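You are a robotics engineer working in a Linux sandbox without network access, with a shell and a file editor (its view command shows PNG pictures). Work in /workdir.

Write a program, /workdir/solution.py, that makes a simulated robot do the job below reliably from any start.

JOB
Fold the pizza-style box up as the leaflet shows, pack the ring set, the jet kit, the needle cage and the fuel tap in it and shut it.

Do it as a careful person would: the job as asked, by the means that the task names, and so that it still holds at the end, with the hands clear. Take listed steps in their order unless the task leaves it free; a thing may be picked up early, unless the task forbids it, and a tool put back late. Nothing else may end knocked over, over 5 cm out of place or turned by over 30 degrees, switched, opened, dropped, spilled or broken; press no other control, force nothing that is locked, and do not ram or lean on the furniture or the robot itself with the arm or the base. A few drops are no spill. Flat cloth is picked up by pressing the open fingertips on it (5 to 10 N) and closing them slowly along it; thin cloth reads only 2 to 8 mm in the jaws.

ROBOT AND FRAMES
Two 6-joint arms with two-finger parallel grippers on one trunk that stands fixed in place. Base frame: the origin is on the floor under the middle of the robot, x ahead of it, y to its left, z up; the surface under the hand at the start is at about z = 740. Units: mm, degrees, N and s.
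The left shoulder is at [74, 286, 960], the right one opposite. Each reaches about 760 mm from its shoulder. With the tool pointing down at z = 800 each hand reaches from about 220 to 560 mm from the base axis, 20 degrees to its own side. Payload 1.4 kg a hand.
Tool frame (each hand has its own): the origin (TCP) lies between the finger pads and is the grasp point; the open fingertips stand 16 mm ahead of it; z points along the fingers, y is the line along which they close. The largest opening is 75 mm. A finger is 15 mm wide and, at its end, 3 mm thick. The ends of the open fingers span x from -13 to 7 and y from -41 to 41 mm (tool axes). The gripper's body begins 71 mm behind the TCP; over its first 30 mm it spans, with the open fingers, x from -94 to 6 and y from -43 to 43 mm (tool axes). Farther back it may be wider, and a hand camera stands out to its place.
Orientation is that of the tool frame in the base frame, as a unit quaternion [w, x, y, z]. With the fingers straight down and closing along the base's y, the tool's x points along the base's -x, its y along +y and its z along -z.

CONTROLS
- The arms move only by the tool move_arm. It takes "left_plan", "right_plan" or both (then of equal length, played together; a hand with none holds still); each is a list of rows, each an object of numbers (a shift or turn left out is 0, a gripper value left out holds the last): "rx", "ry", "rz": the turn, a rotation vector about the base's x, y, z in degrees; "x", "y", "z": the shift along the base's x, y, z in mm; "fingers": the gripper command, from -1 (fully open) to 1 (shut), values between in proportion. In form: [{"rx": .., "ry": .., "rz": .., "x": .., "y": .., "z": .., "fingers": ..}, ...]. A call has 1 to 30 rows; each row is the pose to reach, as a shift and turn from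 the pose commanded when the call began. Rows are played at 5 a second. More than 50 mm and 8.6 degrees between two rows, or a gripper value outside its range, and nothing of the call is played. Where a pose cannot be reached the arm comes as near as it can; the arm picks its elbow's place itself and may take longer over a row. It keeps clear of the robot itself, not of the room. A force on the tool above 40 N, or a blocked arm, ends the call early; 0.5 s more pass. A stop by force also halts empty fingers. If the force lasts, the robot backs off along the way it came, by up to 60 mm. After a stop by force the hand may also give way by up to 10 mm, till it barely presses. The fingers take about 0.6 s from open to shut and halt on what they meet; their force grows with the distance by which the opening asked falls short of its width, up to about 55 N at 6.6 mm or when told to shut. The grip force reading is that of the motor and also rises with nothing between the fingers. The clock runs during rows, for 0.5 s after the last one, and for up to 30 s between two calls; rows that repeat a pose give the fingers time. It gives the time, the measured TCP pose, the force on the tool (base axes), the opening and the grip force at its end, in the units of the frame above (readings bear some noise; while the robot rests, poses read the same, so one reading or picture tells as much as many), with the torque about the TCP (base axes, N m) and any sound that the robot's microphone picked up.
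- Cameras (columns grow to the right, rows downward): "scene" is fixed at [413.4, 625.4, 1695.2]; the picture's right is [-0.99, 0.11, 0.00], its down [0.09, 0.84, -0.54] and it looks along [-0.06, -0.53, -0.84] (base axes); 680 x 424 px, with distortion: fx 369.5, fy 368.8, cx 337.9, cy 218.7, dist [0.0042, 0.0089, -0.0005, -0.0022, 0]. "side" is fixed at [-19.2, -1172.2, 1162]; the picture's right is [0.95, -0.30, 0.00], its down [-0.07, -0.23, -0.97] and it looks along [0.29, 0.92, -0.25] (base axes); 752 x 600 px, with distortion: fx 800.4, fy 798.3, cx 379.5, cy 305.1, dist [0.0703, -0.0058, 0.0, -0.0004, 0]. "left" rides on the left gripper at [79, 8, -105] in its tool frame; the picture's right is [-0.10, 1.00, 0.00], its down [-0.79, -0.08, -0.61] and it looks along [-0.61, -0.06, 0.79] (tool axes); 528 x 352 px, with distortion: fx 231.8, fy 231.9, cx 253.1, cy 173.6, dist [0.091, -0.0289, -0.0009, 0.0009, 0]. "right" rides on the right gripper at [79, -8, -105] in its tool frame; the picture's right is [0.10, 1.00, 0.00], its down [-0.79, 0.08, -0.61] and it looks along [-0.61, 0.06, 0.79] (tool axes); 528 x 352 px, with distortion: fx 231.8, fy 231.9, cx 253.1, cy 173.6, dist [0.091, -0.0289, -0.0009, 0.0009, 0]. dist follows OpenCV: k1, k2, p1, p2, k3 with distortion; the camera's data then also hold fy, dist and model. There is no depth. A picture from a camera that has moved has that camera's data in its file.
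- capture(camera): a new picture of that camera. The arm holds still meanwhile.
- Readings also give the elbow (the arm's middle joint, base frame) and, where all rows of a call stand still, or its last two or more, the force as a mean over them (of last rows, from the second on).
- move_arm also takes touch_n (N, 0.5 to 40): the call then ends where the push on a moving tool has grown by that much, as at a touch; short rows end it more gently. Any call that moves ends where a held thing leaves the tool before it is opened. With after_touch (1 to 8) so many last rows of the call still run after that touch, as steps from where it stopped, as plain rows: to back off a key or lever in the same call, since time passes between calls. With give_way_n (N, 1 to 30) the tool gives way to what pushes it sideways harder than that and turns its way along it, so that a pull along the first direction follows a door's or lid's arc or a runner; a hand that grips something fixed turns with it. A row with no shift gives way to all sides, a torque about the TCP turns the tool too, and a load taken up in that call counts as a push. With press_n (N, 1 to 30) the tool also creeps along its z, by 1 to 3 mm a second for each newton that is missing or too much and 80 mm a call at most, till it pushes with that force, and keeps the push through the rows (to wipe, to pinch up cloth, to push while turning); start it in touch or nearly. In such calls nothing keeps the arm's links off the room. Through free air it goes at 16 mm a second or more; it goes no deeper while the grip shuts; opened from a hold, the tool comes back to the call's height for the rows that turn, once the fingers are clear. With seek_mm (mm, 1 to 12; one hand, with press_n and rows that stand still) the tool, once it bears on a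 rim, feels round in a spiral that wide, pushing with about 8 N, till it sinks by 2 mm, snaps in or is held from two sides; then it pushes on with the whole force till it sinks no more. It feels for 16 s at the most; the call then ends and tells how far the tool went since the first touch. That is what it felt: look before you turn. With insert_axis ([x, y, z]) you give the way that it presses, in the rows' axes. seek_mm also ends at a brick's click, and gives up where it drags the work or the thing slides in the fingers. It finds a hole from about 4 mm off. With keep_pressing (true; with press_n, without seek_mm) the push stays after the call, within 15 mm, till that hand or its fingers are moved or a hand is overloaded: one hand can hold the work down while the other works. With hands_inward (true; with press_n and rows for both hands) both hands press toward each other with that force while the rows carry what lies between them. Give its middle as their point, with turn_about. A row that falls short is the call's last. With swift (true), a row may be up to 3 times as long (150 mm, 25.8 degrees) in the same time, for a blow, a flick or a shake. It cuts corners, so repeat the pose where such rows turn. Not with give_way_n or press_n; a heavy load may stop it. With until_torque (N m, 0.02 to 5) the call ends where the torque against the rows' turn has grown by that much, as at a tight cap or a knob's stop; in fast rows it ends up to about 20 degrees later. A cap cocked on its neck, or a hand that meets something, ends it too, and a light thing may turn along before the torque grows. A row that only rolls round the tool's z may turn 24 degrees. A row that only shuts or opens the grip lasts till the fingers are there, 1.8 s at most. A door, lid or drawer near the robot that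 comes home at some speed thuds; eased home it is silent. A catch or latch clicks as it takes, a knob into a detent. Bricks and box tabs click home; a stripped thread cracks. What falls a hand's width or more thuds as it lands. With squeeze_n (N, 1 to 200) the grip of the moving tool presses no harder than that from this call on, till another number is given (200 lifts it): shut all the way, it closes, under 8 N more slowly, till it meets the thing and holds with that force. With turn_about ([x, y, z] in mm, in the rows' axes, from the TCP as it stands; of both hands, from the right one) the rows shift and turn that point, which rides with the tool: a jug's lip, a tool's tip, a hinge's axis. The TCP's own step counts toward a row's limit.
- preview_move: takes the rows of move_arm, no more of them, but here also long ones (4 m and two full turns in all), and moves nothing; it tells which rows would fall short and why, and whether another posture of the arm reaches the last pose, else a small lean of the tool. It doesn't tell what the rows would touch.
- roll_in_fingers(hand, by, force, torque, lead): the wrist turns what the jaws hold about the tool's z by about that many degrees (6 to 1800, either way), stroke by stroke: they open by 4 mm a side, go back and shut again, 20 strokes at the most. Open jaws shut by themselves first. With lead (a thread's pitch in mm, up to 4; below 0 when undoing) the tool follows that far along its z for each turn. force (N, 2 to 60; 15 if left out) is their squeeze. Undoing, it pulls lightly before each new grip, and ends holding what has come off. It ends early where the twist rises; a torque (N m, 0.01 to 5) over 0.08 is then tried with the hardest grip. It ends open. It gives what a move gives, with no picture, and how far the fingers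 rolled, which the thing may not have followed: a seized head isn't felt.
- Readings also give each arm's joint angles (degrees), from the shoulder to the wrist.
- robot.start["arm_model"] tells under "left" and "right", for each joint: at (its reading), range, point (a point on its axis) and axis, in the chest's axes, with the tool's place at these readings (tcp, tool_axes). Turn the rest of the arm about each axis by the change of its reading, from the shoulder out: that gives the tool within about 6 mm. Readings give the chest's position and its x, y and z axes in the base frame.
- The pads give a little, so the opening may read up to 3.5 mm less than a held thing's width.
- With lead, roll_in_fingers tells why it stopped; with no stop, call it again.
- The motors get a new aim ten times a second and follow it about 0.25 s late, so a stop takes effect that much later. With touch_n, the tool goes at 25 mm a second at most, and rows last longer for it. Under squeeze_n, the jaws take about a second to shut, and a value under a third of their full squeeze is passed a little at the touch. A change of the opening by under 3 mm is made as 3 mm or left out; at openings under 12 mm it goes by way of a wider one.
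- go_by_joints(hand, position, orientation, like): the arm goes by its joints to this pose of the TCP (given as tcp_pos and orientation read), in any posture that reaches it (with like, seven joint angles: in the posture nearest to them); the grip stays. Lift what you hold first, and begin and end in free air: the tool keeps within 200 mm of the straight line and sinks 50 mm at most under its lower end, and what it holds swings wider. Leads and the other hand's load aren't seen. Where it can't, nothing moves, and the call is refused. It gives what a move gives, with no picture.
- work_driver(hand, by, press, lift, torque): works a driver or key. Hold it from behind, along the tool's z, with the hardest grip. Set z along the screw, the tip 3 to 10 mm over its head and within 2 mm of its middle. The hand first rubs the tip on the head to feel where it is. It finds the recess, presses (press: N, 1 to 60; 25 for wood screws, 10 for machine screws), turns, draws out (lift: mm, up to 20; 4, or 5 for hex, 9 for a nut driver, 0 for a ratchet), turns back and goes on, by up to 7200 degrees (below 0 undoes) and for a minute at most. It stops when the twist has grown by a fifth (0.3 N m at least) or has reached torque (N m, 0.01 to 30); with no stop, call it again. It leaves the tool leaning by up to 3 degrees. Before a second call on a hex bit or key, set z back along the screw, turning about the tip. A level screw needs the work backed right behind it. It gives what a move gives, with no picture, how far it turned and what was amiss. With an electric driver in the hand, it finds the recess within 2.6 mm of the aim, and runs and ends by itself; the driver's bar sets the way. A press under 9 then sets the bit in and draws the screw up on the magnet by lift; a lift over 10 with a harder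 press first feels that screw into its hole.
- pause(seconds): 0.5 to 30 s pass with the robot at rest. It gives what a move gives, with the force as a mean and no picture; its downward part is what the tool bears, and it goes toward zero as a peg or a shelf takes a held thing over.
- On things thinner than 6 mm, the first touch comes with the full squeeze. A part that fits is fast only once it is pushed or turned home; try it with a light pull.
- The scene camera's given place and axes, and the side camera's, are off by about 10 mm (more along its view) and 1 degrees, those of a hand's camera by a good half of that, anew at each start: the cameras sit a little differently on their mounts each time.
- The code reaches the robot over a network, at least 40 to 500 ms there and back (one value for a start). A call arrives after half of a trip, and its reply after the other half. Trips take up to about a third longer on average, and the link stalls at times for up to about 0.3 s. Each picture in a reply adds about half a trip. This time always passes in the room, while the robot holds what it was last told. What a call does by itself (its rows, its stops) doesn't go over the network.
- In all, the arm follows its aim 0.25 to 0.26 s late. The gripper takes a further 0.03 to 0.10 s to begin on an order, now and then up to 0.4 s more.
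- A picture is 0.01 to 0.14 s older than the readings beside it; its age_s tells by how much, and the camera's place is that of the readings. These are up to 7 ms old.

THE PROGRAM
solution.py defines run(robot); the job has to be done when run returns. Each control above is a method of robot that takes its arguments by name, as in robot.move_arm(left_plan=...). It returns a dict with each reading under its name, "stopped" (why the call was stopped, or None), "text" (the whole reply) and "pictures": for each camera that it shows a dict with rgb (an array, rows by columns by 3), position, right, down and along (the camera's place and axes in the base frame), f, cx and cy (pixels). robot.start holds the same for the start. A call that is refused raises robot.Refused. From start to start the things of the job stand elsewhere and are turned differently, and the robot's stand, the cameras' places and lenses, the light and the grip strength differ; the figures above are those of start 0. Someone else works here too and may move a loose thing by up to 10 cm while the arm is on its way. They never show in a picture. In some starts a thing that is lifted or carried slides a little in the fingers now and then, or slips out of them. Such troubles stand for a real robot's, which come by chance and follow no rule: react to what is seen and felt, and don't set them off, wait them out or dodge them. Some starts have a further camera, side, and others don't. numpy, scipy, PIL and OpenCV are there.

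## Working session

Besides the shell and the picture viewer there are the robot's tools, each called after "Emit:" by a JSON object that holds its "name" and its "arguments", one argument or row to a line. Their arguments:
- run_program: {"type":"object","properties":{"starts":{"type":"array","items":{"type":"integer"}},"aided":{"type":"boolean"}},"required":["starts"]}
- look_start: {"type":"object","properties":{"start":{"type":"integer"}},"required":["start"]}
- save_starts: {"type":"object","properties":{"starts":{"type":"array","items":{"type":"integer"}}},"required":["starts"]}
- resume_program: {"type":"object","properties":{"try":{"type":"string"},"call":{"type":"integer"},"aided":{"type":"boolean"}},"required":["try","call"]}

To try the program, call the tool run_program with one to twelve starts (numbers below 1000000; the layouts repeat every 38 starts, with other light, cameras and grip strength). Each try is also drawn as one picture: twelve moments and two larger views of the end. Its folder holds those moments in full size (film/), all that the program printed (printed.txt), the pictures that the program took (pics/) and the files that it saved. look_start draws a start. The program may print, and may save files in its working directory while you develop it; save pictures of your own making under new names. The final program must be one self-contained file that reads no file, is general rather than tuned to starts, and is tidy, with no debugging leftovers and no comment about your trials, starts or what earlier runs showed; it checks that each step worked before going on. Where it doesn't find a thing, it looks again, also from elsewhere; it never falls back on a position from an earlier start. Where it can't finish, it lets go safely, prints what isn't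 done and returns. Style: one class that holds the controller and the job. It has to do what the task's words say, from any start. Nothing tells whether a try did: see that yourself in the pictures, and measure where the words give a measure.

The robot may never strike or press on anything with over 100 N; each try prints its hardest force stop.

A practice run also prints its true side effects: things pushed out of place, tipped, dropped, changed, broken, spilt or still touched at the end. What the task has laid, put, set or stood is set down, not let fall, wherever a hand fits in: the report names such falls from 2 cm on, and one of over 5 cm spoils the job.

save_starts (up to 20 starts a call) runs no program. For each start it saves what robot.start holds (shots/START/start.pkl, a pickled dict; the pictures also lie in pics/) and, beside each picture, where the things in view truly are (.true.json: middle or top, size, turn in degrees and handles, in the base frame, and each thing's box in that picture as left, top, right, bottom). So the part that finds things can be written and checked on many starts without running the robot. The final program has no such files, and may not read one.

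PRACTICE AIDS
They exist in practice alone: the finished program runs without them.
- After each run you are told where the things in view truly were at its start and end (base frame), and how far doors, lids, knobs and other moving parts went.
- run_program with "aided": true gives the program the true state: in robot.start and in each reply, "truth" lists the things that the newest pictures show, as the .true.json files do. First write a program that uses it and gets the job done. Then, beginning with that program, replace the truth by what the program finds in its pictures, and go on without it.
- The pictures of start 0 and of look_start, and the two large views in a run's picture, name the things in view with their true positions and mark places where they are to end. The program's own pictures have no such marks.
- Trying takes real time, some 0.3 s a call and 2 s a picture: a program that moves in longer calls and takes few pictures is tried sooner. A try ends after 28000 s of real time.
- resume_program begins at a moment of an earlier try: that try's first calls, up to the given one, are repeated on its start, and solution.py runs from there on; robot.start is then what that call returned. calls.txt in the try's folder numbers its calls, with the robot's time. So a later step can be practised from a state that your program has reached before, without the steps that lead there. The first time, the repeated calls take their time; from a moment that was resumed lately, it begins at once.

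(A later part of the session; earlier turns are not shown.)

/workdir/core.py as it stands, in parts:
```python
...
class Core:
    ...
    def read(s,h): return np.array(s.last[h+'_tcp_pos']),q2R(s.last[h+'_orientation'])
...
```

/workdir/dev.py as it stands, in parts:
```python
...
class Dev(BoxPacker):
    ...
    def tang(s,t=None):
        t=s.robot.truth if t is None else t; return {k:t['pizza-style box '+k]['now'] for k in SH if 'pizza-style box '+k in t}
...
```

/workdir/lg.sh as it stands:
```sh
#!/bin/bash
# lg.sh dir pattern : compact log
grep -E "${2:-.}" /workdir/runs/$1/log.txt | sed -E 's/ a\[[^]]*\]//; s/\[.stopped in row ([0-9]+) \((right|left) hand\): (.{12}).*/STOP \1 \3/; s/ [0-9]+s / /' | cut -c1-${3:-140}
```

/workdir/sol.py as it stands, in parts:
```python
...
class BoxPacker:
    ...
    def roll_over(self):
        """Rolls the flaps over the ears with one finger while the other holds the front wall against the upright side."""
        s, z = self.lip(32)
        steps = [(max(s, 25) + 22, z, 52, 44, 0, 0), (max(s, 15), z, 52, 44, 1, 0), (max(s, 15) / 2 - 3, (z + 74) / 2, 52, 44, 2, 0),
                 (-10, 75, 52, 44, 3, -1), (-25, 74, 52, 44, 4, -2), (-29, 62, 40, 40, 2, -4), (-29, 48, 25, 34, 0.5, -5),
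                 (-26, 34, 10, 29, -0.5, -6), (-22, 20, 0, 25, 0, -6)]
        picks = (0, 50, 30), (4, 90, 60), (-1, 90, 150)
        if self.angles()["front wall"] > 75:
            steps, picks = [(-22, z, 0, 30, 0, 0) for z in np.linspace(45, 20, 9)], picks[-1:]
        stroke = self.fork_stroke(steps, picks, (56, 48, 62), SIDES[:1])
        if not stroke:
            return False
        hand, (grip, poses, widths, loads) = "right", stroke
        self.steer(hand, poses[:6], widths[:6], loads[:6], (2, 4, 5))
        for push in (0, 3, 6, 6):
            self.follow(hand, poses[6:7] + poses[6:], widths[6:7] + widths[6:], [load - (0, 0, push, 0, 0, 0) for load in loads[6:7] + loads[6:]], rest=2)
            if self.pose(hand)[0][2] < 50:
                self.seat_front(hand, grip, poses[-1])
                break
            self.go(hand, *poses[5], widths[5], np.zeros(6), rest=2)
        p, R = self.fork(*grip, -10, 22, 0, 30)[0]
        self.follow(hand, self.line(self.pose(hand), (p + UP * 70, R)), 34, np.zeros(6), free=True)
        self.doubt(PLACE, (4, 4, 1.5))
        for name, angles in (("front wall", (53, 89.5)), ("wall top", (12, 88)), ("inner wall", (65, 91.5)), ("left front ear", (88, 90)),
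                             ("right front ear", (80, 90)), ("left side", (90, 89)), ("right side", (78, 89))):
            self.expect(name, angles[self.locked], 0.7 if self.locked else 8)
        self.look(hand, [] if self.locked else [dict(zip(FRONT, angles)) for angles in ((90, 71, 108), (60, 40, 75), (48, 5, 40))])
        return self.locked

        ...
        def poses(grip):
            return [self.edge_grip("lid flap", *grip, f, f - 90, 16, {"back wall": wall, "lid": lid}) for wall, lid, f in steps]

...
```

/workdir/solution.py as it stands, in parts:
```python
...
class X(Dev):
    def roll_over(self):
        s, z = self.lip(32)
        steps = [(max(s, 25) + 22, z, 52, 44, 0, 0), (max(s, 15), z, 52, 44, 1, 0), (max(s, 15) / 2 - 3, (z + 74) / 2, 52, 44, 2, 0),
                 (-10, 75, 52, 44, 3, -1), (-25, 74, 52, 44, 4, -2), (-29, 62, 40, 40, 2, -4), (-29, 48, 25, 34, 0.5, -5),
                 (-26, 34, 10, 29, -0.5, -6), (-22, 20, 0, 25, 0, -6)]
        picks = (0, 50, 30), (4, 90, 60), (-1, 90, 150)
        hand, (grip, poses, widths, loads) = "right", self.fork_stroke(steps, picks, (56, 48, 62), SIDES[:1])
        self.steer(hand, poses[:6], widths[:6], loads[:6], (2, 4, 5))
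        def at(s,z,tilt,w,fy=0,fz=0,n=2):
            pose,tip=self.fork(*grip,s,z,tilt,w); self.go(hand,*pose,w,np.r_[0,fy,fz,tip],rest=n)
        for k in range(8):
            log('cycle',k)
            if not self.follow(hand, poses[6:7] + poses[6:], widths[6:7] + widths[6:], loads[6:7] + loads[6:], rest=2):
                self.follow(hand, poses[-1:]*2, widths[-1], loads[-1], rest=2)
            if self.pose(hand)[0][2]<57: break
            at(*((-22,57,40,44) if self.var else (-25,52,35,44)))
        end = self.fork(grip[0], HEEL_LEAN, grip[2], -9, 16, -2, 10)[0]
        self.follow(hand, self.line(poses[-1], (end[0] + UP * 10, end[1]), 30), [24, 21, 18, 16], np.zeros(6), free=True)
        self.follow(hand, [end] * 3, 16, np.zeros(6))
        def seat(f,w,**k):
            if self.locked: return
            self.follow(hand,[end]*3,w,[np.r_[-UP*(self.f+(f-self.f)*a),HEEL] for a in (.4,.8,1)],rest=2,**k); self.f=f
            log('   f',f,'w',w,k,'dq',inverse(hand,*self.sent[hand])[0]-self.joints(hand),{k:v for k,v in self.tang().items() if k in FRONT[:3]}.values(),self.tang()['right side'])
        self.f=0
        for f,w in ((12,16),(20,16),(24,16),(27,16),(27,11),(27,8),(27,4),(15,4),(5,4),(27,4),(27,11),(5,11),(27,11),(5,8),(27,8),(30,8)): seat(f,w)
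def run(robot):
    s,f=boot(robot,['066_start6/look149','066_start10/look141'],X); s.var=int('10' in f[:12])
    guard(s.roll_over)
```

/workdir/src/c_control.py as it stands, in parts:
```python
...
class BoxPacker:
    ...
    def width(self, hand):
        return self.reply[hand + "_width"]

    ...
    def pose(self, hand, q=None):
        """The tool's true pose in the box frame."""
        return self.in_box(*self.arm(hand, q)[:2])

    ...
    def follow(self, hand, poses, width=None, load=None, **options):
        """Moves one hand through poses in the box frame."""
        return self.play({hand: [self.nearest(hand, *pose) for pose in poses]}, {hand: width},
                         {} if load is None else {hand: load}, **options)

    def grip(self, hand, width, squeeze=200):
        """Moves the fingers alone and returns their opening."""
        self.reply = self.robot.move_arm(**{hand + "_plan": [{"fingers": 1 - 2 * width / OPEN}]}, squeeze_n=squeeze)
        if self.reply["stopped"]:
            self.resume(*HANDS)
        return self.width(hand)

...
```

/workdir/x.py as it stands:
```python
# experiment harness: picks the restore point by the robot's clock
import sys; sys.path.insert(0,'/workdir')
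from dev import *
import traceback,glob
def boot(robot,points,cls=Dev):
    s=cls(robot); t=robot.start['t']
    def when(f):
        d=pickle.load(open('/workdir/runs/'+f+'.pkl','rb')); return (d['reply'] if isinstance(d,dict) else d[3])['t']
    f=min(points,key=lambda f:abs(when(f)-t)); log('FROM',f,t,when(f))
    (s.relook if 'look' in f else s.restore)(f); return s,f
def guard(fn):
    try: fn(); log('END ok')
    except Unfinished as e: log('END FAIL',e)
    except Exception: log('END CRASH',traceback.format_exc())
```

```bash
cd /workdir; for d in $(ls -t runs | head -2); do ./lg.sh $d "roll_over| at |cycle|END|FROM|seat|^f " 130 | sed 's/dict_values//' | tail -n +6; done
```

```text
cycle 0
154 roll_over r:[-54 -76 77] e[2 6 39] F[-2 -3 28] w25/0 D54 | RS=73 RFE=106 WT=12 IW=67
155 at r:[-53 -93 65] e[3 3 8] F[-5 2 5] w44/1 D10 | RFE=99 WT=9
cycle 1
156 roll_over r:[-53 -77 75] e[2 5 37] F[-2 -4 28] w25/0 D52 | RS=76 RFE=103 WT=12 IW=73
157 at r:[-53 -95 65] e[2 2 8] F[-5 2 5] w44/0 D10 | RFE=94 FW=89 WT=9 IW=68
cycle 2
158 roll_over r:[-52 -77 72] e[3 5 35] F[-3 -4 28] w26/5 D49 | RS=80 RFE=96 FW=91 IW=88
159 at r:[-53 -96 62] e[2 1 6] F[-6 2 4] w44/0 D7 | RS=77 RFE=89 FW=86 IW=78
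cycle 3
160 roll_over r:[-52 -78 71] e[3 5 33] F[-3 -4 27] w26/2 D47 | RS=80 RFE=94 FW=91 IW=93
161 at r:[-54 -96 61] e[2 1 4] F[-5 1 2] w44/0 D5 | RFE=86 FW=75 WT=7
cycle 4
162 roll_over r:[-53 -79 60] e[1 -1 0] F[3 0 2] w24/5 D0 | RS=84 RFE=91 FW=90 WT=17 IW=112 STOP 9 the held thi
163 roll_over r:[-53 -79 54] e[2 3 16] F[1 -1 20] w24/5 D37 | WT=23 IW=115
164 roll_over r:[-50 -83 53] e[4 4 8] F[-7 0 3] w17/8 D4 | RS=86 WT=37 IW=120
165 roll_over r:[-53 -85 46] e[1 -1 0] F[0 -2 1] w11/46 D0 | WT=45 IW=127 STOP 3 the held thi
166 seat r:[-56 -84 40] e[-2 3 6] F[2 1 20] w15/3 D50 | 380 -57 10 IW=123
f 12 w 16 {} dq [0.1 6. 2.6 -4.5 1. -1. ] ([90.4, 45.5, 122.6]) 87.4
167 seat r:[-56 -85 39] e[-2 2 5] F[-5 1 27] w15/3 D67 | WT=48 IW=121
f 20 w 16 {} dq [-0.7 8.2 2.9 -6.7 0.7 -0.4] ([90.3, 48.2, 120.6]) 87.5
168 seat r:[-60 -86 35] e[-6 1 0] F[2 3 30] w15/3 D78 | RS=88 WT=63 IW=108
f 24 w 16 {} dq [-0.7 9.1 4.6 -7.1 0.6 -0.6] ([89.5, 62.7, 108.5]) 87.9
169 seat r:[-60 -86 32] e[-6 1 -2] F[-2 3 30] w16/4 D74 | WT=72 IW=100
f 27 w 16 {} dq [-0.7 8.9 3.3 -7.5 0.6 1.1] ([89.2, 72.4, 99.9]) 88.2
170 seat r:[-59 -87 33] e[-5 0 -2] F[-7 -1 32] w14/28 D74 | WT=71 IW=103
f 27 w 11 {} dq [-0.7 8.7 3.8 -7.8 0.4 1. ] ([89.7, 70.7, 103.0]) 88.2
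171 seat r:[-60 -87 33] e[-6 0 -2] F[1 1 33] w13/51 D78 | IW=105
f 27 w 8 {} dq [-0.7 8.8 5.3 -7.8 -0.4 1. ] ([89.9, 69.6, 105.4]) 88.2
172 seat r:[-60 -88 33] e[-6 -1 -2] F[2 1 32] w10/51 D78 | IW=110
f 27 w 4 {} dq [-0.6 8.9 5.1 -7.7 -0.6 0.7] ([90.1, 70.0, 110.1]) 88.4
173 seat r:[-55 -87 37] e[-1 0 3] F[-4 -1 17] w9/51 D41 |
f 15 w 4 {} dq [-0.6 4.7 2. -5.2 -1.1 0.8] ([90.1, 69.9, 110.2]) 88.3
174 seat r:[-55 -86 39] e[-2 1 4] F[6 0 7] w9/51 D14 | WT=69
f 5 w 4 {} dq [-0.5 0.9 1.5 -2.9 -0.6 1.1] ([90.1, 69.2, 110.9]) 88.3
175 seat r:[-55 -87 39] e[0 1 0] F[0 0 5] w9/52 D0 | STOP 5 the arm was 
f 27 w 4 {} dq [0. 0. 0. 0. 0. 0.] ([90.1, 69.1, 111.0]) 88.3
176 seat r:[-54 -86 38] e[0 1 0] F[1 1 5] w12/13 D0 | IW=107 STOP 5 the arm was 
f 27 w 11 {} dq [0. 0. 0. 0. 0. 0.] ([89.7, 69.8, 107.0]) 88.3
177 seat r:[-54 -87 39] e[0 0 4] F[-9 0 12] w12/1 D26 | 382 -56 9 IW=109
f 5 w 11 {} dq [-0.5 3.1 0.4 -3.2 0.6 0.4] ([89.9, 69.4, 109.1]) 88.3
178 seat r:[-54 -86 39] e[0 1 0] F[2 1 4] w12/0 D0 | STOP 5 the arm was 
f 27 w 11 {} dq [0. 0. 0. 0. 0. 0.] ([89.8, 69.5, 109.0]) 88.3
179 seat r:[-54 -88 39] e[-1 -1 4] F[-2 1 16] w10/15 D30 | IW=111
f 5 w 8 {} dq [-0.4 3.2 2. -3.2 0.6 -0.5] ([90.0, 69.2, 110.8]) 88.3
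180 seat r:[-54 -86 39] e[0 1 0] F[2 0 4] w10/15 D0 | STOP 5 the arm was 
f 27 w 8 {} dq [0. 0. 0. 0. 0. 0.] ([90.0, 69.5, 110.6]) 88.3
181 seat r:[-54 -87 39] e[0 1 0] F[1 0 4] w10/15 D0 | STOP 5 the arm was 
f 30 w 8 {} dq [0. 0. 0. 0. 0. 0.] ([90.0, 69.8, 110.3]) 88.3
END ok
cycle 0
162 roll_over r:[-54 -75 75] e[1 7 37] F[-2 -5 29] w25/0 D52 | RS=76 RFE=101 IW=70
163 at r:[-55 -91 63] e[1 3 8] F[0 0 6] w44/0 D18 | RS=78 RFE=91
cycle 1
164 roll_over r:[-53 -76 66] e[2 6 28] F[-3 -4 24] w26/6 D43 | RS=80 WT=11 IW=98
165 at r:[-55 -91 58] e[1 3 4] F[1 2 5] w44/1 D15 | RFE=87 FW=79 IW=92
cycle 2
166 roll_over r:[-54 -83 58] e[1 -1 0] F[-1 0 0] w32/1 D0 | RFE=90 FW=89 WT=12 IW=101 STOP 3 the held thi
167 roll_over r:[-54 -78 62] e[1 -1 0] F[0 -1 1] w22/38 D0 | RS=83 WT=14 IW=113 STOP 6 the held thi
168 at r:[-54 -89 57] e[1 5 3] F[-1 2 5] w44/1 D12 | RS=81 RFE=88 FW=80 WT=10 IW=94
cycle 3
169 roll_over r:[-54 -78 58] e[1 -1 0] F[-1 -3 1] w22/40 D0 | RS=84 RFE=90 FW=90 WT=18 IW=116 STOP 8 the held thi
170 roll_over r:[-54 -78 58] e[1 -1 0] F[-1 0 1] w24/6 D0 | 379 -44 10 WT=13 IW=118 STOP 1 the held thi
171 at r:[-55 -91 57] e[1 3 3] F[0 1 4] w44/0 D11 | RS=81 RFE=87 FW=78 WT=10 IW=96
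cycle 4
172 roll_over r:[-54 -83 56] e[1 -1 0] F[0 -1 0] w32/1 D0 | RFE=90 FW=89 IW=107 STOP 3 the held thi
173 roll_over r:[-53 -79 55] e[1 -1 0] F[3 1 1] w26/10 D0 | RS=84 WT=14 IW=117 STOP 4 the held thi
174 roll_over r:[-51 -82 57] e[3 6 12] F[-6 -2 6] w17/16 D10 | RS=86 WT=29 IW=120
175 roll_over r:[-53 -82 52] e[1 -1 0] F[1 2 0] w17/7 D0 | WT=30 IW=126 STOP 2 the held thi
176 seat r:[-62 -84 44] e[1 -1 0] F[0 0 4] w16/0 D0 | 376 -47 9 RS=87 WT=46 IW=122 STOP 5 the held thi
f 12 w 16 {} dq [0. 0. 0. 0. 0. 0.] ([90.4, 46.3, 121.8]) 87.4
177 seat r:[-62 -85 39] e[-9 2 5] F[-5 0 27] w16/0 D63 | WT=58 IW=111
f 20 w 16 {} dq [-0.1 7.7 2.9 -6.5 1.7 -1.9] ([89.6, 58.0, 111.2]) 87.7
178 seat r:[-65 -86 34] e[-12 1 0] F[3 3 28] w16/0 D68 | WT=74 IW=97
f 24 w 16 {} dq [-0.2 7.8 4.4 -6.1 1.4 -1.6] ([89.1, 73.9, 97.3]) 88.3
179 seat r:[-67 -85 33] e[-13 2 -2] F[-3 2 30] w16/0 D70 |
f 27 w 16 {} dq [-0.7 8.6 3.1 -6.5 1.3 -1.5] ([89.1, 73.9, 97.2]) 88.3
180 seat r:[-66 -86 33] e[-13 1 -2] F[-3 2 31] w13/28 D70 | WT=71 IW=102
f 27 w 11 {} dq [-0.8 8.6 3.1 -6.5 1.3 -0.4] ([89.6, 71.1, 102.3]) 88.2
181 seat r:[-66 -87 32] e[-13 0 -2] F[-7 1 30] w10/25 D69 | IW=110
f 27 w 8 {} dq [-0.7 8.5 3.2 -6.6 0.9 0.9] ([90.0, 70.5, 109.6]) 88.4
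182 seat r:[-66 -87 33] e[-13 0 -2] F[-1 1 30] w9/57 D69 |
f 27 w 4 {} dq [-0.7 8.6 3.2 -6.6 1. 0.9] ([90.0, 70.2, 109.9]) 88.4
183 seat r:[-61 -87 38] e[-8 0 3] F[-5 0 18] w9/57 D39 |
f 15 w 4 {} dq [-0.5 4.5 1.6 -5.1 1.1 1.1] ([90.1, 70.1, 110.0]) 88.4
184 seat r:[-61 -87 40] e[-7 0 5] F[2 0 7] w9/56 D16 | WT=70
f 5 w 4 {} dq [-0.4 0.6 0.7 -3.8 1.4 1.3] ([90.1, 69.6, 110.5]) 88.3
185 seat r:[-66 -86 32] e[-12 1 -2] F[3 1 32] w9/57 D76 | 378 -47 9
f 27 w 4 {} dq [-0.1 9.1 4.2 -6.6 1.3 1. ] ([90.2, 69.4, 110.7]) 88.3
186 seat r:[-65 -88 32] e[-12 -1 -2] F[-1 1 29] w11/0 D69 | WT=71 IW=108
f 27 w 11 {} dq [-0.4 8.6 3.2 -6.4 1. 0.1] ([89.8, 71.4, 108.1]) 88.4
187 seat r:[-60 -88 39] e[-6 -1 5] F[5 2 5] w11/0 D17 |
f 5 w 11 {} dq [-0.3 0.8 -0.5 -3.3 1.1 -1.2] ([89.8, 71.1, 107.6]) 88.4
188 seat r:[-65 -87 32] e[-11 0 -2] F[-2 -1 33] w11/0 D76 |
f 27 w 11 {} dq [0.2 9.9 3. -6.1 0.9 -1.4] ([89.8, 72.2, 107.3]) 88.4
189 seat r:[-60 -88 37] e[-6 -1 3] F[-3 1 5] w9/32 D16 | RS=89 WT=90 IW=91 ['heard: click, click']
f 5 w 8 {} dq [-0.5 0.4 -0.1 -3.3 0.9 -0.4] ([90.5, 89.7, 90.9]) 89.2
END ok
```

```bash
cd /workdir && python3 - <<'EOF'
s=open('solution.py').read()
s=s.replace("""            if not self.follow(hand, poses[6:7] + poses[6:], widths[6:7] + widths[6:], loads[6:7] + loads[6:], rest=2):
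                self.follow(hand, poses[-1:]*2, widths[-1], loads[-1], rest=2)
            if self.pose(hand)[0][2]<57: break
            at(*((-22,57,40,44) if self.var else (-25,52,35,44)))
""","""            whole=self.follow(hand, poses[6:7] + poses[6:], widths[6:7] + widths[6:], loads[6:7] + loads[6:], rest=2)
            for _ in range(3):
                whole=whole or self.follow(hand, poses[-1:]*2, widths[-1], loads[-1], rest=2)
            if self.pose(hand)[0][2]<(59 if whole else 63): break
            at(*((-19,54,40,44) if self.var else (-22,50,35,44)))
""")
s=s[:s.index("        for f,w in ((12")]+"""        for f,w in (((10,16),(18,14),(22,14),(14,8),(14,11),(21,11),(27,11),(31,11),(33,11),(30,14),(30,8),(30,11),(22,8),(28,11)) if self.var else
                    ((10,8),(10,11),(17,11),(22,11),(27,11),(31,11),(33,11),(30,14),(30,8),(30,11),(22,8),(28,11))): seat(f,w)
"""+s[s.index("def run("):]
open('solution.py','w').write(s)
EOF
```

```text
(no output)
```

Emit:
{"name": "resume_program", "arguments": {
  "try": "066_start6",
  "call": 149,
  "aided": true
}}

```text
start 6: the program ran to its end; ended at 468 s after 33 calls; force stops 1, the hardest at 40 N; side effects: po box front is still touched; po box inner is still touched; po box left side is still touched; po box roll is still touched; picture: runs/071_start6/film.png
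truly, at the start (base frame, mm): pizza-style box middle [468.0, 191.0, 741.0], turned 4.0 degrees; ring set middle [291.0, -304.0, 749.0], turned 137.0 degrees; pizza-style box inside top [468.0, 192.0, 743.0], turned 4.0 degrees; jet kit middle [260.0, 30.0, 750.0], turned -25.0 degrees; needle cage middle [309.0, -208.0, 750.0], turned 161.0 degrees; fuel tap middle [322.0, -103.0, 750.0], turned 87.0 degrees; pizza-style box left front ear middle [366.0, 65.0, 741.0], turned to -0.0 degrees (shut 90.0, open 0.0); pizza-style box left side middle [357.0, 182.0, 741.0], turned to 0.0 degrees (shut 90.0, open 0.0); pizza-style box front wall middle [476.0, 75.0, 741.0], turned to -0.0 degrees (shut 90.0, open 0.0); pizza-style box wall top middle [478.0, 47.0, 741.0], turned to -0.0 degrees (shut 90.0, open 0.0); pizza-style box left back ear middle [348.0, 298.0, 741.0], turned to 0.0 degrees (shut 90.0, open 0.0); pizza-style box inner wall middle [481.0, 20.0, 741.0], turned to 0.0 degrees (shut 90.0, open 0.0); pizza-style box back wall middle [459.0, 307.0, 741.0], turned to -0.0 degrees (shut 90.0, open 0.0); pizza-style box right front ear middle [587.0, 82.0, 741.0], turned to -0.0 degrees (shut 90.0, open 0.0); pizza-style box right side middle [579.0, 199.0, 741.0], turned to 0.0 degrees (shut 90.0, open 0.0); pizza-style box left lid wing middle [350.0, 413.0, 741.0], turned to 0.0 degrees (shut 90.0, open 0.0)
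truly, at the end (base frame, mm): pizza-style box middle [379.0, -47.0, 742.0], turned 9.0 degrees; ring set middle [337.0, -404.0, 749.0], turned 161.0 degrees; pizza-style box inside top [379.0, -45.0, 743.0], turned 9.0 degrees; jet kit middle [248.0, -405.0, 750.0], turned -28.0 degrees; needle cage middle [408.0, -388.0, 750.0], turned 167.0 degrees; fuel tap middle [487.0, -406.0, 750.0], turned -13.0 degrees; pizza-style box left front ear middle [338.0, -143.0, 765.0], turned to 89.6 degrees (shut 90.0, open 0.0); pizza-style box inner wall middle [393.0, -130.0, 769.0], turned to 108.7 degrees (shut 90.0, open 0.0); pizza-style box front wall middle [394.0, -137.0, 766.0], turned to 89.8 degrees (shut 90.0, open 0.0); pizza-style box wall top middle [394.0, -134.0, 792.0], turned to 69.5 degrees (shut 90.0, open 0.0); pizza-style box left side middle [295.0, -60.0, 766.0], turned to 91.8 degrees (shut 90.0, open 0.0); pizza-style box left back ear middle [276.0, 54.0, 766.0], turned to -0.6 degrees (shut 90.0, open 0.0); pizza-style box right front ear middle [451.0, -124.0, 767.0], turned to 89.6 degrees (shut 90.0, open 0.0); pizza-style box back wall middle [361.0, 68.0, 742.0], turned to -0.2 degrees (shut 90.0, open 0.0); pizza-style box right side middle [466.0, -32.0, 766.0], turned to 88.3 degrees (shut 90.0, open 0.0); pizza-style box left lid wing middle [242.0, 165.0, 742.0], turned to 0.1 degrees (shut 90.0, open 0.0)
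truly, parts that move: pizza-style box left front ear turns from 90 (shut) to 0 (open) degrees: -0 at the start, -0 to 90.2 on the way, 89.6 at the end; pizza-style box left side turns from 90 (shut) to 0 (open) degrees: 0 at the start, 0 to 92 on the way, 91.8 at the end; pizza-style box front wall turns from 90 (shut) to 0 (open) degrees: -0 at the start, -0 to 90.7 on the way, 89.8 at the end; pizza-style box wall top turns from 90 (shut) to 0 (open) degrees: -0 at the start, -0 to 69.7 on the way, 69.5 at the end; pizza-style box left back ear turns from 90 (shut) to 0 (open) degrees: 0 at the start, -0.6 to 0 on the way, -0.6 at the end; pizza-style box inner wall turns from 90 (shut) to 0 (open) degrees: 0 at the start, 0 to 124 on the way, 108.7 at the end; pizza-style box back wall turns from 90 (shut) to 0 (open) degrees: -0 at the start, -0.2 to 0.2 on the way, -0.2 at the end; pizza-style box right front ear turns from 90 (shut) to 0 (open) degrees: -0 at the start, -0 to 101 on the way, 89.6 at the end
```

Emit:
{"name": "resume_program", "arguments": {
  "try": "066_start10",
  "call": 141,
  "aided": true
}}

```text
start 10: the program ran to its end; ended at 415 s after 44 calls; force stops 5, the hardest at 48 N; side effects: po box inner is still touched; po box left side is still touched; po box front is still touched; po box roll is still touched; picture: runs/072_start10/film.png
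truly, at the start (base frame, mm): pizza-style box middle [413.0, 180.0, 741.0], turned 17.0 degrees; ring set middle [240.0, 0.0, 749.0], turned 167.0 degrees; pizza-style box inside top [412.0, 181.0, 743.0], turned 17.0 degrees; jet kit middle [347.0, -179.0, 750.0], turned -165.0 degrees; needle cage middle [428.0, -259.0, 750.0], turned -121.0 degrees; fuel tap middle [352.0, -63.0, 750.0], turned 169.0 degrees; pizza-style box left side middle [306.0, 147.0, 741.0], turned to 0.0 degrees (shut 90.0, open 0.0); pizza-style box left front ear middle [341.0, 35.0, 741.0], turned to -0.0 degrees (shut 90.0, open 0.0); pizza-style box left back ear middle [272.0, 257.0, 741.0], turned to 0.0 degrees (shut 90.0, open 0.0); pizza-style box front wall middle [447.0, 69.0, 741.0], turned to -0.0 degrees (shut 90.0, open 0.0); pizza-style box wall top middle [455.0, 42.0, 741.0], turned to -0.0 degrees (shut 90.0, open 0.0); pizza-style box inner wall middle [464.0, 16.0, 741.0], turned to 0.0 degrees (shut 90.0, open 0.0); pizza-style box back wall middle [378.0, 291.0, 741.0], turned to -0.0 degrees (shut 90.0, open 0.0); pizza-style box left lid wing middle [248.0, 370.0, 741.0], turned to 0.0 degrees (shut 90.0, open 0.0); pizza-style box right side middle [519.0, 213.0, 741.0], turned to 0.0 degrees (shut 90.0, open 0.0); pizza-style box right front ear middle [553.0, 100.0, 741.0], turned to -0.0 degrees (shut 90.0, open 0.0)
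truly, at the end (base frame, mm): pizza-style box middle [359.0, -67.0, 742.0], turned 5.0 degrees; ring set middle [637.0, -365.0, 749.0], turned 84.0 degrees; pizza-style box inside top [359.0, -65.0, 743.0], turned 5.0 degrees; jet kit middle [233.0, -354.0, 750.0], turned 165.0 degrees; needle cage middle [544.0, -361.0, 750.0], turned 174.0 degrees; fuel tap middle [575.0, -287.0, 750.0], turned -177.0 degrees; pizza-style box left front ear middle [311.0, -160.0, 765.0], turned to 89.6 degrees (shut 90.0, open 0.0); pizza-style box wall top middle [367.0, -155.0, 792.0], turned to 69.5 degrees (shut 90.0, open 0.0); pizza-style box inner wall middle [367.0, -152.0, 769.0], turned to 110.5 degrees (shut 90.0, open 0.0); pizza-style box front wall middle [367.0, -158.0, 766.0], turned to 90.0 degrees (shut 90.0, open 0.0); pizza-style box left side middle [274.0, -74.0, 767.0], turned to 91.8 degrees (shut 90.0, open 0.0); pizza-style box left back ear middle [264.0, 41.0, 767.0], turned to -0.1 degrees (shut 90.0, open 0.0); pizza-style box right front ear middle [425.0, -150.0, 767.0], turned to 89.6 degrees (shut 90.0, open 0.0); pizza-style box back wall middle [349.0, 49.0, 742.0], turned to -0.3 degrees (shut 90.0, open 0.0); pizza-style box right side middle [446.0, -60.0, 766.0], turned to 88.3 degrees (shut 90.0, open 0.0); pizza-style box left lid wing middle [239.0, 154.0, 742.0], turned to 0.1 degrees (shut 90.0, open 0.0)
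truly, parts that move: pizza-style box left side turns from 90 (shut) to 0 (open) degrees: 0 at the start, 0 to 92 on the way, 91.8 at the end; pizza-style box left front ear turns from 90 (shut) to 0 (open) degrees: -0 at the start, -0 to 90.3 on the way, 89.6 at the end; pizza-style box left back ear turns from 90 (shut) to 0 (open) degrees: 0 at the start, -0.1 to 0 on the way, -0.1 at the end; pizza-style box front wall turns from 90 (shut) to 0 (open) degrees: -0 at the start, -0 to 90.7 on the way, 90 at the end; pizza-style box wall top turns from 90 (shut) to 0 (open) degrees: -0 at the start, -0 to 69.5 on the way, 69.5 at the end; pizza-style box inner wall turns from 90 (shut) to 0 (open) degrees: 0 at the start, 0 to 129.3 on the way, 110.5 at the end; pizza-style box back wall turns from 90 (shut) to 0 (open) degrees: -0 at the start, -0.3 to 0.2 on the way, -0.3 at the end; pizza-style box left lid wing turns from 90 (shut) to 0 (open) degrees: 0 at the start, 0 to 0.1 on the way, 0.1 at the end
```

```bash
cd /workdir; for d in $(ls -t runs | head -2); do ./lg.sh $d "roll_over| at |END|FROM|seat|^f " 130 | sed -E 's/dict_values//; s/ \{\} dq \[[^]]*\]//; s/ e\[[^]]*\]//' | tail -n +6; done
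```

```text
154 roll_over r:[-53 -75 77] F[-3 -4 29] w24/0 D54 | RS=73 RFE=106 WT=12 IW=67
155 at r:[-53 -95 63] F[-5 2 4] w45/1 D12 | RFE=97 FW=87 WT=10 IW=69
156 roll_over r:[-52 -75 75] F[-2 -4 28] w25/0 D52 | RS=76 RFE=104 FW=91 WT=12 IW=74
157 at r:[-53 -96 63] F[-6 2 4] w44/1 D11 | RFE=92 FW=86 WT=10 IW=72
158 roll_over r:[-52 -76 73] F[-3 -4 28] w26/4 D50 | RS=79 RFE=99 FW=91 WT=11 IW=84
159 at r:[-53 -98 61] F[-5 3 5] w44/1 D9 | RS=77 RFE=88 FW=84 WT=9 IW=79
160 roll_over r:[-52 -76 72] F[-3 -4 27] w26/4 D49 | RS=80 RFE=98 FW=91 IW=88
161 at r:[-53 -98 60] F[-6 3 4] w44/1 D8 | RS=77 RFE=88 FW=83 IW=82
162 roll_over r:[-52 -76 72] F[-2 -4 27] w26/5 D49 | RS=80 RFE=98 FW=91 IW=88
163 at r:[-53 -99 61] F[-5 3 4] w44/1 D8 | RS=77 RFE=88 FW=83 IW=83
164 roll_over r:[-52 -76 72] F[-2 -3 27] w26/5 D49 | RS=80 RFE=99 FW=91 IW=87
165 at r:[-53 -98 60] F[-5 2 5] w44/1 D8 | RS=78 RFE=88 FW=83 IW=83
166 roll_over r:[-52 -76 71] F[-1 -2 27] w26/5 D48 | RS=80 RFE=98 FW=91 IW=90
167 at r:[-53 -98 60] F[-4 2 4] w45/1 D8 | RS=78 RFE=88 FW=84 IW=83
168 roll_over r:[-52 -76 71] F[-3 -4 27] w26/1 D48 | RS=80 RFE=98 FW=91 IW=89
169 at r:[-53 -98 61] F[-5 4 5] w44/0 D8 | RS=77 RFE=88 FW=83 IW=84
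170 roll_over r:[-52 -81 73] F[1 1 3] w23/0 D0 | RS=80 RFE=98 FW=90 WT=10 IW=86 STOP 5 the held thi
171 roll_over r:[-47 -80 75] F[1 -2 18] w16/1 D45 | RFE=93 WT=8 IW=90
172 seat r:[-52 -82 69] F[11 0 28] w16/0 D73 | 379 -55 9 RS=82 RFE=91 WT=14 IW=103
f 10 w 16 ([90.6, 13.8, 103.3]) 81.7
173 seat r:[-51 -82 70] F[4 1 6] w15/11 D0 | WT=12 IW=110 STOP 5 the arm was 
f 18 w 14 ([90.5, 11.6, 110.2]) 82.7
174 seat r:[-73 -86 70] F[6 1 3] w15/10 D0 | 363 -66 5 RFE=90 IW=113 STOP 6 the arm was 
f 22 w 14 ([89.5, 12.0, 113.0]) 83.1
175 seat r:[-75 -87 67] F[13 0 30] w11/32 D79 | RS=84 WT=13 IW=119
f 14 w 8 ([90.4, 13.1, 119.3]) 84.1
176 seat r:[-76 -87 61] F[8 1 28] w14/29 D72 | RS=86 WT=20 IW=127
f 14 w 11 ([90.5, 19.5, 126.7]) 85.8
177 seat r:[-78 -87 57] F[14 3 34] w14/27 D86 | IW=129
f 21 w 11 ([90.5, 20.6, 128.7]) 86.4
178 seat r:[-75 -87 63] F[3 1 5] w14/26 D0 | WT=22 STOP 4 the force on
f 27 w 11 ([90.5, 21.8, 128.9]) 86.6
179 seat r:[-75 -87 63] F[4 0 6] w13/24 D0 | STOP 5 the force on
f 31 w 11 ([90.5, 23.2, 129.1]) 86.9
180 seat r:[-75 -87 63] F[4 0 6] w13/23 D0 | WT=24 STOP 5 the force on
f 33 w 11 ([90.5, 23.9, 129.3]) 87.1
181 seat r:[-75 -87 62] F[5 0 5] w15/21 D0 | IW=127 STOP 5 the force on
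f 30 w 14 ([90.5, 23.5, 127.2]) 86.3
182 seat r:[-80 -87 60] F[10 -1 2] w11/28 D0 | 358 -66 5 WT=36 STOP 5 the force on
f 30 w 8 ([90.5, 35.9, 126.2]) 86.9
183 seat r:[-81 -87 54] F[1 0 3] w14/24 D0 | WT=39 IW=126 STOP 7 the arm was 
f 30 w 11 ([90.5, 38.7, 125.7]) 87.0
184 seat r:[-80 -89 49] F[-6 -2 32] w11/31 D79 | RS=88 WT=52 IW=123
f 22 w 8 ([90.6, 52.4, 123.2]) 87.6
185 seat r:[-83 -91 46] F[3 1 38] w13/16 D87 | WT=70 IW=110
f 28 w 11 ([90.0, 69.5, 110.5]) 88.3
END ok
162 roll_over r:[-54 -76 74] F[-3 -4 29] w25/0 D51 | RS=76 RFE=101 IW=69
163 at r:[-54 -93 62] F[-5 1 4] w44/1 D12 | RS=78 RFE=89 FW=89
164 roll_over r:[-53 -79 63] F[-1 -3 22] w25/2 D40 | RS=81 RFE=91 FW=90 WT=12 IW=103
165 at r:[-54 -95 57] F[-5 2 4] w44/1 D7 | RFE=87 FW=78 IW=94
166 roll_over r:[-54 -84 54] F[0 -1 1] w24/30 D0 | RS=83 RFE=90 FW=90 WT=14 IW=115 STOP 5 the held thi
167 roll_over r:[-53 -83 55] F[1 0 1] w25/4 D0 | STOP 3 the held thi
168 roll_over r:[-55 -79 48] F[-2 -3 14] w25/4 D26 | RS=85 WT=20 IW=119
169 roll_over r:[-51 -84 47] F[-1 0 1] w15/7 D0 | RS=87 WT=40 IW=124 STOP 6 the held thi
170 roll_over r:[-51 -84 46] F[-6 -1 7] w14/5 D19 | WT=42
171 seat r:[-53 -87 43] F[6 0 19] w9/22 D47 | WT=56
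f 10 w 8 ([90.6, 56.2, 122.5]) 87.6
172 seat r:[-55 -86 37] F[0 -1 2] w14/1 D0 | 378 -47 10 WT=59 IW=114 STOP 2 the force on
f 10 w 11 ([90.0, 58.9, 114.3]) 87.9
173 seat r:[-55 -88 33] F[-3 0 23] w11/0 D52 | WT=67 IW=111
f 17 w 11 ([90.1, 67.1, 111.3]) 88.2
174 seat r:[-56 -87 32] F[-3 0 24] w11/0 D57 | WT=69 IW=109
f 22 w 11 ([90.0, 69.3, 109.1]) 88.3
175 seat r:[-59 -88 27] F[5 2 30] w11/0 D74 |
f 27 w 11 ([89.9, 69.5, 108.9]) 88.3
176 seat r:[-60 -88 27] F[-2 0 32] w11/0 D77 |
f 31 w 11 ([89.8, 69.6, 108.8]) 88.3
177 seat r:[-55 -87 35] F[-1 0 5] w11/0 D0 | STOP 4 the arm was 
f 33 w 11 ([89.8, 69.5, 108.9]) 88.3
178 seat r:[-55 -88 36] F[0 0 7] w14/0 D0 | IW=108 STOP 5 the arm was 
f 30 w 14 ([89.8, 69.7, 107.5]) 88.3
179 seat r:[-56 -88 36] F[0 0 7] w9/22 D0 | IW=111 STOP 6 the arm was 
f 30 w 8 ([90.1, 68.9, 111.1]) 88.3
180 seat r:[-55 -87 34] F[0 0 7] w10/15 D0 | STOP 6 the arm was 
f 30 w 11 ([90.0, 69.5, 110.5]) 88.3
181 seat r:[-57 -87 30] F[-8 -1 27] w10/23 D54 | WT=68
f 22 w 8 ([90.2, 67.8, 112.2]) 88.2
182 seat r:[-60 -86 28] F[4 3 34] w11/2 D76 | 380 -46 9 WT=70 IW=108
f 28 w 11 ([89.8, 69.7, 108.5]) 88.3
END ok
```

```bash
cd /workdir && for s in 3 11 20; do echo "== $s"; sed -n '/MARK turn_front_ears/,/MARK fold_front/p' runs/066_start$s/log.txt | python3 -c "
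import sys,re
st={}; out=[]
for l in sys.stdin:
    for k,v in re.findall(r' (RS|RFE|FW|WT|IW)=(-?\d+)',l): st[k]=v
    if 'choose reach the front wall' in l: out.append('\n')
    m=re.search(r'(roll_over|seat_front) r:\[\S+ \S+ (\S+)\].* F\[\S+ \S+ (\S+)\] w(\d+)',l)
    if m and m[1]=='roll_over':
        w=int(m[4]); stop='!' if 'stopped' in l else ''
        if 37<w<43: out.append(f'(z{m[2]} F{m[3]} fw{st[\"FW\"]} iw{st[\"IW\"]}){stop}')
        elif w<=37 and int(m[2])<85: out.append(f'z{m[2]}:{st[\"RS\"]}/{st[\"RFE\"]}/{st[\"IW\"]}{stop}')
    elif m: out.append(f'S{st[\"WT\"]}'+('*' if 'click' in l else ''))
print(' '.join(out))
"; done
python3 - <<'EOF'
s=open('/workdir/solution.py').read()
s=s.replace("at(*((-19,54,40,44) if self.var else (-22,50,35,44)))","self.go(hand, *poses[5], widths[5], np.zeros(6), rest=2)")
s=s[:s.index("        for f,w in (((10")]+"""        for f in (10,18,24 if self.var else 27): seat(f,16)
        for w in (12,11.5,11,10.5,10,9.5,9,8.5,8,7,6,14):
            if self.locked: break
            self.grip(hand,w); self.locked='click' in self.reply['text']; t=self.tang()
            log('   f w',w,self.width(hand),self.reply['right_finger_force'],self.reply['right_force'][2],t['wall top'],t['inner wall'],'tab',round(6.8*sin(t['wall top'])+48.4*sin(180-t['wall top']-t['inner wall']),2),self.locked,self.reply['stopped'])
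"""+s[s.index("def run("):]
open('/workdir/solution.py','w').write(s)
EOF
```

```text
== 3

 
 (z67 F3 fw90 iw56) z75:74/103/68 (z69 F4 fw90 iw55) z69:79/93/86 (z67 F4 fw88 iw66) z67:80/96/88 (z67 F3 fw87 iw69) z68:80/96/88 (z67 F4 fw87 iw70) 
 (z66 F4 fw90 iw65) z75:75/102/74 (z66 F3 fw90 iw70) z68:80/94/92 (z63 F2 fw83 iw84) z61:83/91/108! (z60 F5 fw82 iw89) z57:84/91/114! (z60 F5 fw80 iw89) z84:76/86/71! 
 
 (z67 F4 fw91 iw66) z76:74/105/71 (z66 F3 fw89 iw74) z70:79/101/84 (z64 F2 fw87 iw80) z60:82/91/104 (z60 F1 fw79 iw93) z55:82/89/106! (z62 F3 fw82 iw87) 
 
 (z65 F2 fw90 iw64) z74:74/104/71 (z65 F2 fw86 iw73) z69:78/99/82 (z65 F2 fw81 iw79) z64:81/98/92 (z62 F0 fw76 iw87) z63:83/104/94 (z60 F0 fw75 iw91) 
 (z66 F3 fw91 iw64) z76:74/104/71 (z65 F2 fw87 iw74) z69:79/100/85 (z63 F2 fw84 iw81) z59:82/91/108 (z62 F1 fw78 iw89) z41:86/90/119! S41 S42 S55 S62 S70 S70 S70 S67
== 11

 
 (z67 F4 fw89 iw58) z75:75/102/68 (z68 F4 fw91 iw60) z68:79/94/90 (z66 F2 fw87 iw75) z64:80/95/94 (z62 F1 fw76 iw93) z43:86/90/125! S40 S42 S51 S67 S70 S70 S70 S68 
 
 (z62 F1 fw80 iw62) z69:82/119/59 (z62 F2 fw73 iw61) z46:88/89/97! S54 S56 S70 S70 S70 S70 S70 S70 
 (z58 F-1 fw84 iw60) z36:87/90/108! S56 S56 S72 S90* S90
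== 20

 
 
 (z66 F3 fw90 iw61) z74:75/102/71 (z68 F3 fw90 iw61) z68:80/93/95 (z110 F1 fw69 iw58) z82:74/80/91 (z109 F0 fw66 iw62) z84:71/78/88 (z110 F2 fw66 iw62) 
 (z65 F3 fw89 iw65) z76:74/104/72 (z66 F3 fw89 iw71) z71:79/96/88 (z67 F2 fw89 iw70) z65:79/91/97 (z65 F3 fw82 iw80) z66:80/96/92 (z62 F1 fw81 iw87) 
 (z65 F3 fw90 iw66) z76:76/102/76 (z63 F2 fw88 iw78) z68:80/94/94 (z57 F0 fw91 iw108)! z50:84/91/115 (z62 F0 fw81 iw89) z59:83/91/108! (z61 F2 fw77 iw86) 
 (z64 F2 fw90 iw62) z75:75/104/70 (z64 F2 fw82 iw73) z68:80/99/86 (z62 F1 fw78 iw80) z65:80/103/86 (z63 F2 fw77 iw80) z64:81/102/88 (z61 F1 fw79 iw81) 
 (z65 F2 fw90 iw61) z76:75/104/70 (z65 F4 fw83 iw74) z69:80/99/88 (z63 F1 fw78 iw83) z65:82/103/92 (z59 F1 fw80 iw92) z44:86/90/116! S42 S42 S48 S57 S70 S70 S70 S70 
 (z60 F-2 fw80 iw62) z44:86/90/103 S56 S58 S91* S91
```

Emit:
{"name": "resume_program", "arguments": {
  "try": "066_start6",
  "call": 149,
  "aided": true
}}

```text
start 6: the program ran to its end; ended at 477 s after 39 calls; force stops 0; side effects: po box inner is still touched; po box left side is still touched; po box roll is still touched; picture: runs/073_start6/film.png
truly, at the start (base frame, mm): pizza-style box middle [468.0, 191.0, 741.0], turned 4.0 degrees; ring set middle [291.0, -304.0, 749.0], turned 137.0 degrees; pizza-style box inside top [468.0, 192.0, 743.0], turned 4.0 degrees; jet kit middle [260.0, 30.0, 750.0], turned -25.0 degrees; needle cage middle [309.0, -208.0, 750.0], turned 161.0 degrees; fuel tap middle [322.0, -103.0, 750.0], turned 87.0 degrees; pizza-style box left front ear middle [366.0, 65.0, 741.0], turned to -0.0 degrees (shut 90.0, open 0.0); pizza-style box left side middle [357.0, 182.0, 741.0], turned to 0.0 degrees (shut 90.0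, open 0.0); pizza-style box front wall middle [476.0, 75.0, 741.0], turned to -0.0 degrees (shut 90.0, open 0.0); pizza-style box wall top middle [478.0, 47.0, 741.0], turned to -0.0 degrees (shut 90.0, open 0.0); pizza-style box left back ear middle [348.0, 298.0, 741.0], turned to 0.0 degrees (shut 90.0, open 0.0); pizza-style box inner wall middle [481.0, 20.0, 741.0], turned to 0.0 degrees (shut 90.0, open 0.0); pizza-style box back wall middle [459.0, 307.0, 741.0], turned to -0.0 degrees (shut 90.0, open 0.0); pizza-style box right front ear middle [587.0, 82.0, 741.0], turned to -0.0 degrees (shut 90.0, open 0.0); pizza-style box right side middle [579.0, 199.0, 741.0], turned to 0.0 degrees (shut 90.0, open 0.0); pizza-style box left lid wing middle [350.0, 413.0, 741.0], turned to 0.0 degrees (shut 90.0, open 0.0)
truly, at the end (base frame, mm): pizza-style box middle [378.0, -48.0, 742.0], turned 9.0 degrees; ring set middle [337.0, -404.0, 749.0], turned 161.0 degrees; pizza-style box inside top [378.0, -47.0, 743.0], turned 9.0 degrees; jet kit middle [248.0, -405.0, 750.0], turned -28.0 degrees; needle cage middle [408.0, -388.0, 750.0], turned 167.0 degrees; fuel tap middle [487.0, -406.0, 750.0], turned -13.0 degrees; pizza-style box left front ear middle [337.0, -144.0, 765.0], turned to 89.7 degrees (shut 90.0, open 0.0); pizza-style box inner wall middle [392.0, -131.0, 769.0], turned to 110.8 degrees (shut 90.0, open 0.0); pizza-style box front wall middle [393.0, -139.0, 766.0], turned to 90.2 degrees (shut 90.0, open 0.0); pizza-style box wall top middle [393.0, -135.0, 792.0], turned to 66.7 degrees (shut 90.0, open 0.0); pizza-style box left side middle [294.0, -62.0, 766.0], turned to 91.8 degrees (shut 90.0, open 0.0); pizza-style box left back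 ear middle [275.0, 52.0, 766.0], turned to -0.6 degrees (shut 90.0, open 0.0); pizza-style box right front ear middle [450.0, -126.0, 767.0], turned to 89.8 degrees (shut 90.0, open 0.0); pizza-style box back wall middle [360.0, 67.0, 742.0], turned to 0.0 degrees (shut 90.0, open 0.0); pizza-style box right side middle [465.0, -34.0, 766.0], turned to 88.2 degrees (shut 90.0, open 0.0); pizza-style box left lid wing middle [242.0, 163.0, 742.0], turned to 0.1 degrees (shut 90.0, open 0.0)
truly, parts that move: pizza-style box left front ear turns from 90 (shut) to 0 (open) degrees: -0 at the start, -0 to 90.3 on the way, 89.7 at the end; pizza-style box left side turns from 90 (shut) to 0 (open) degrees: 0 at the start, 0 to 92 on the way, 91.8 at the end; pizza-style box front wall turns from 90 (shut) to 0 (open) degrees: -0 at the start, -0 to 90.7 on the way, 90.2 at the end; pizza-style box wall top turns from 90 (shut) to 0 (open) degrees: -0 at the start, -0 to 71.9 on the way, 66.7 at the end; pizza-style box left back ear turns from 90 (shut) to 0 (open) degrees: 0 at the start, -0.6 to 0 on the way, -0.6 at the end; pizza-style box inner wall turns from 90 (shut) to 0 (open) degrees: 0 at the start, 0 to 123.8 on the way, 110.8 at the end; pizza-style box back wall turns from 90 (shut) to 0 (open) degrees: -0 at the start, -0.1 to 0.2 on the way, 0 at the end; pizza-style box right front ear turns from 90 (shut) to 0 (open) degrees: -0 at the start, -0 to 100.9 on the way, 89.8 at the end
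```

Emit:
{"name": "resume_program", "arguments": {
  "try": "066_start10",
  "call": 141,
  "aided": true
}}

```text
start 10: the program ran to its end; ended at 396 s after 41 calls; force stops 0; side effects: po box inner is still touched; po box left side is still touched; po box roll is still touched; picture: runs/074_start10/film.png
truly, at the start (base frame, mm): pizza-style box middle [413.0, 180.0, 741.0], turned 17.0 degrees; ring set middle [240.0, 0.0, 749.0], turned 167.0 degrees; pizza-style box inside top [412.0, 181.0, 743.0], turned 17.0 degrees; jet kit middle [347.0, -179.0, 750.0], turned -165.0 degrees; needle cage middle [428.0, -259.0, 750.0], turned -121.0 degrees; fuel tap middle [352.0, -63.0, 750.0], turned 169.0 degrees; pizza-style box left side middle [306.0, 147.0, 741.0], turned to 0.0 degrees (shut 90.0, open 0.0); pizza-style box left front ear middle [341.0, 35.0, 741.0], turned to -0.0 degrees (shut 90.0, open 0.0); pizza-style box left back ear middle [272.0, 257.0, 741.0], turned to 0.0 degrees (shut 90.0, open 0.0); pizza-style box front wall middle [447.0, 69.0, 741.0], turned to -0.0 degrees (shut 90.0, open 0.0); pizza-style box wall top middle [455.0, 42.0, 741.0], turned to -0.0 degrees (shut 90.0, open 0.0); pizza-style box inner wall middle [464.0, 16.0, 741.0], turned to 0.0 degrees (shut 90.0, open 0.0); pizza-style box back wall middle [378.0, 291.0, 741.0], turned to -0.0 degrees (shut 90.0, open 0.0); pizza-style box left lid wing middle [248.0, 370.0, 741.0], turned to 0.0 degrees (shut 90.0, open 0.0); pizza-style box right side middle [519.0, 213.0, 741.0], turned to 0.0 degrees (shut 90.0, open 0.0); pizza-style box right front ear middle [553.0, 100.0, 741.0], turned to -0.0 degrees (shut 90.0, open 0.0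)
truly, at the end (base frame, mm): pizza-style box middle [381.0, -58.0, 742.0], turned 9.0 degrees; ring set middle [637.0, -365.0, 749.0], turned 84.0 degrees; pizza-style box inside top [381.0, -56.0, 743.0], turned 9.0 degrees; jet kit middle [233.0, -354.0, 750.0], turned 165.0 degrees; needle cage middle [544.0, -361.0, 750.0], turned 174.0 degrees; fuel tap middle [575.0, -287.0, 750.0], turned -177.0 degrees; pizza-style box left front ear middle [340.0, -154.0, 765.0], turned to 89.7 degrees (shut 90.0, open 0.0); pizza-style box inner wall middle [395.0, -141.0, 769.0], turned to 110.2 degrees (shut 90.0, open 0.0); pizza-style box front wall middle [396.0, -148.0, 766.0], turned to 90.1 degrees (shut 90.0, open 0.0); pizza-style box wall top middle [396.0, -145.0, 792.0], turned to 67.3 degrees (shut 90.0, open 0.0); pizza-style box left side middle [296.0, -72.0, 767.0], turned to 91.8 degrees (shut 90.0, open 0.0); pizza-style box left back ear middle [277.0, 42.0, 766.0], turned to -0.1 degrees (shut 90.0, open 0.0); pizza-style box right front ear middle [453.0, -136.0, 767.0], turned to 89.7 degrees (shut 90.0, open 0.0); pizza-style box back wall middle [362.0, 57.0, 742.0], turned to -0.0 degrees (shut 90.0, open 0.0); pizza-style box right side middle [467.0, -44.0, 766.0], turned to 88.2 degrees (shut 90.0, open 0.0); pizza-style box left lid wing middle [243.0, 153.0, 742.0], turned to 0.1 degrees (shut 90.0, open 0.0)
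truly, parts that move: pizza-style box left side turns from 90 (shut) to 0 (open) degrees: 0 at the start, 0 to 92 on the way, 91.8 at the end; pizza-style box left front ear turns from 90 (shut) to 0 (open) degrees: -0 at the start, -0 to 90.3 on the way, 89.7 at the end; pizza-style box left back ear turns from 90 (shut) to 0 (open) degrees: 0 at the start, -0.1 to 0 on the way, -0.1 at the end; pizza-style box front wall turns from 90 (shut) to 0 (open) degrees: -0 at the start, -0 to 90.7 on the way, 90.1 at the end; pizza-style box wall top turns from 90 (shut) to 0 (open) degrees: -0 at the start, -0 to 72.1 on the way, 67.3 at the end; pizza-style box inner wall turns from 90 (shut) to 0 (open) degrees: 0 at the start, 0 to 124 on the way, 110.2 at the end; pizza-style box back wall turns from 90 (shut) to 0 (open) degrees: -0 at the start, -0.2 to 0.1 on the way, -0 at the end; pizza-style box left lid wing turns from 90 (shut) to 0 (open) degrees: 0 at the start, 0 to 0.1 on the way, 0.1 at the end
```

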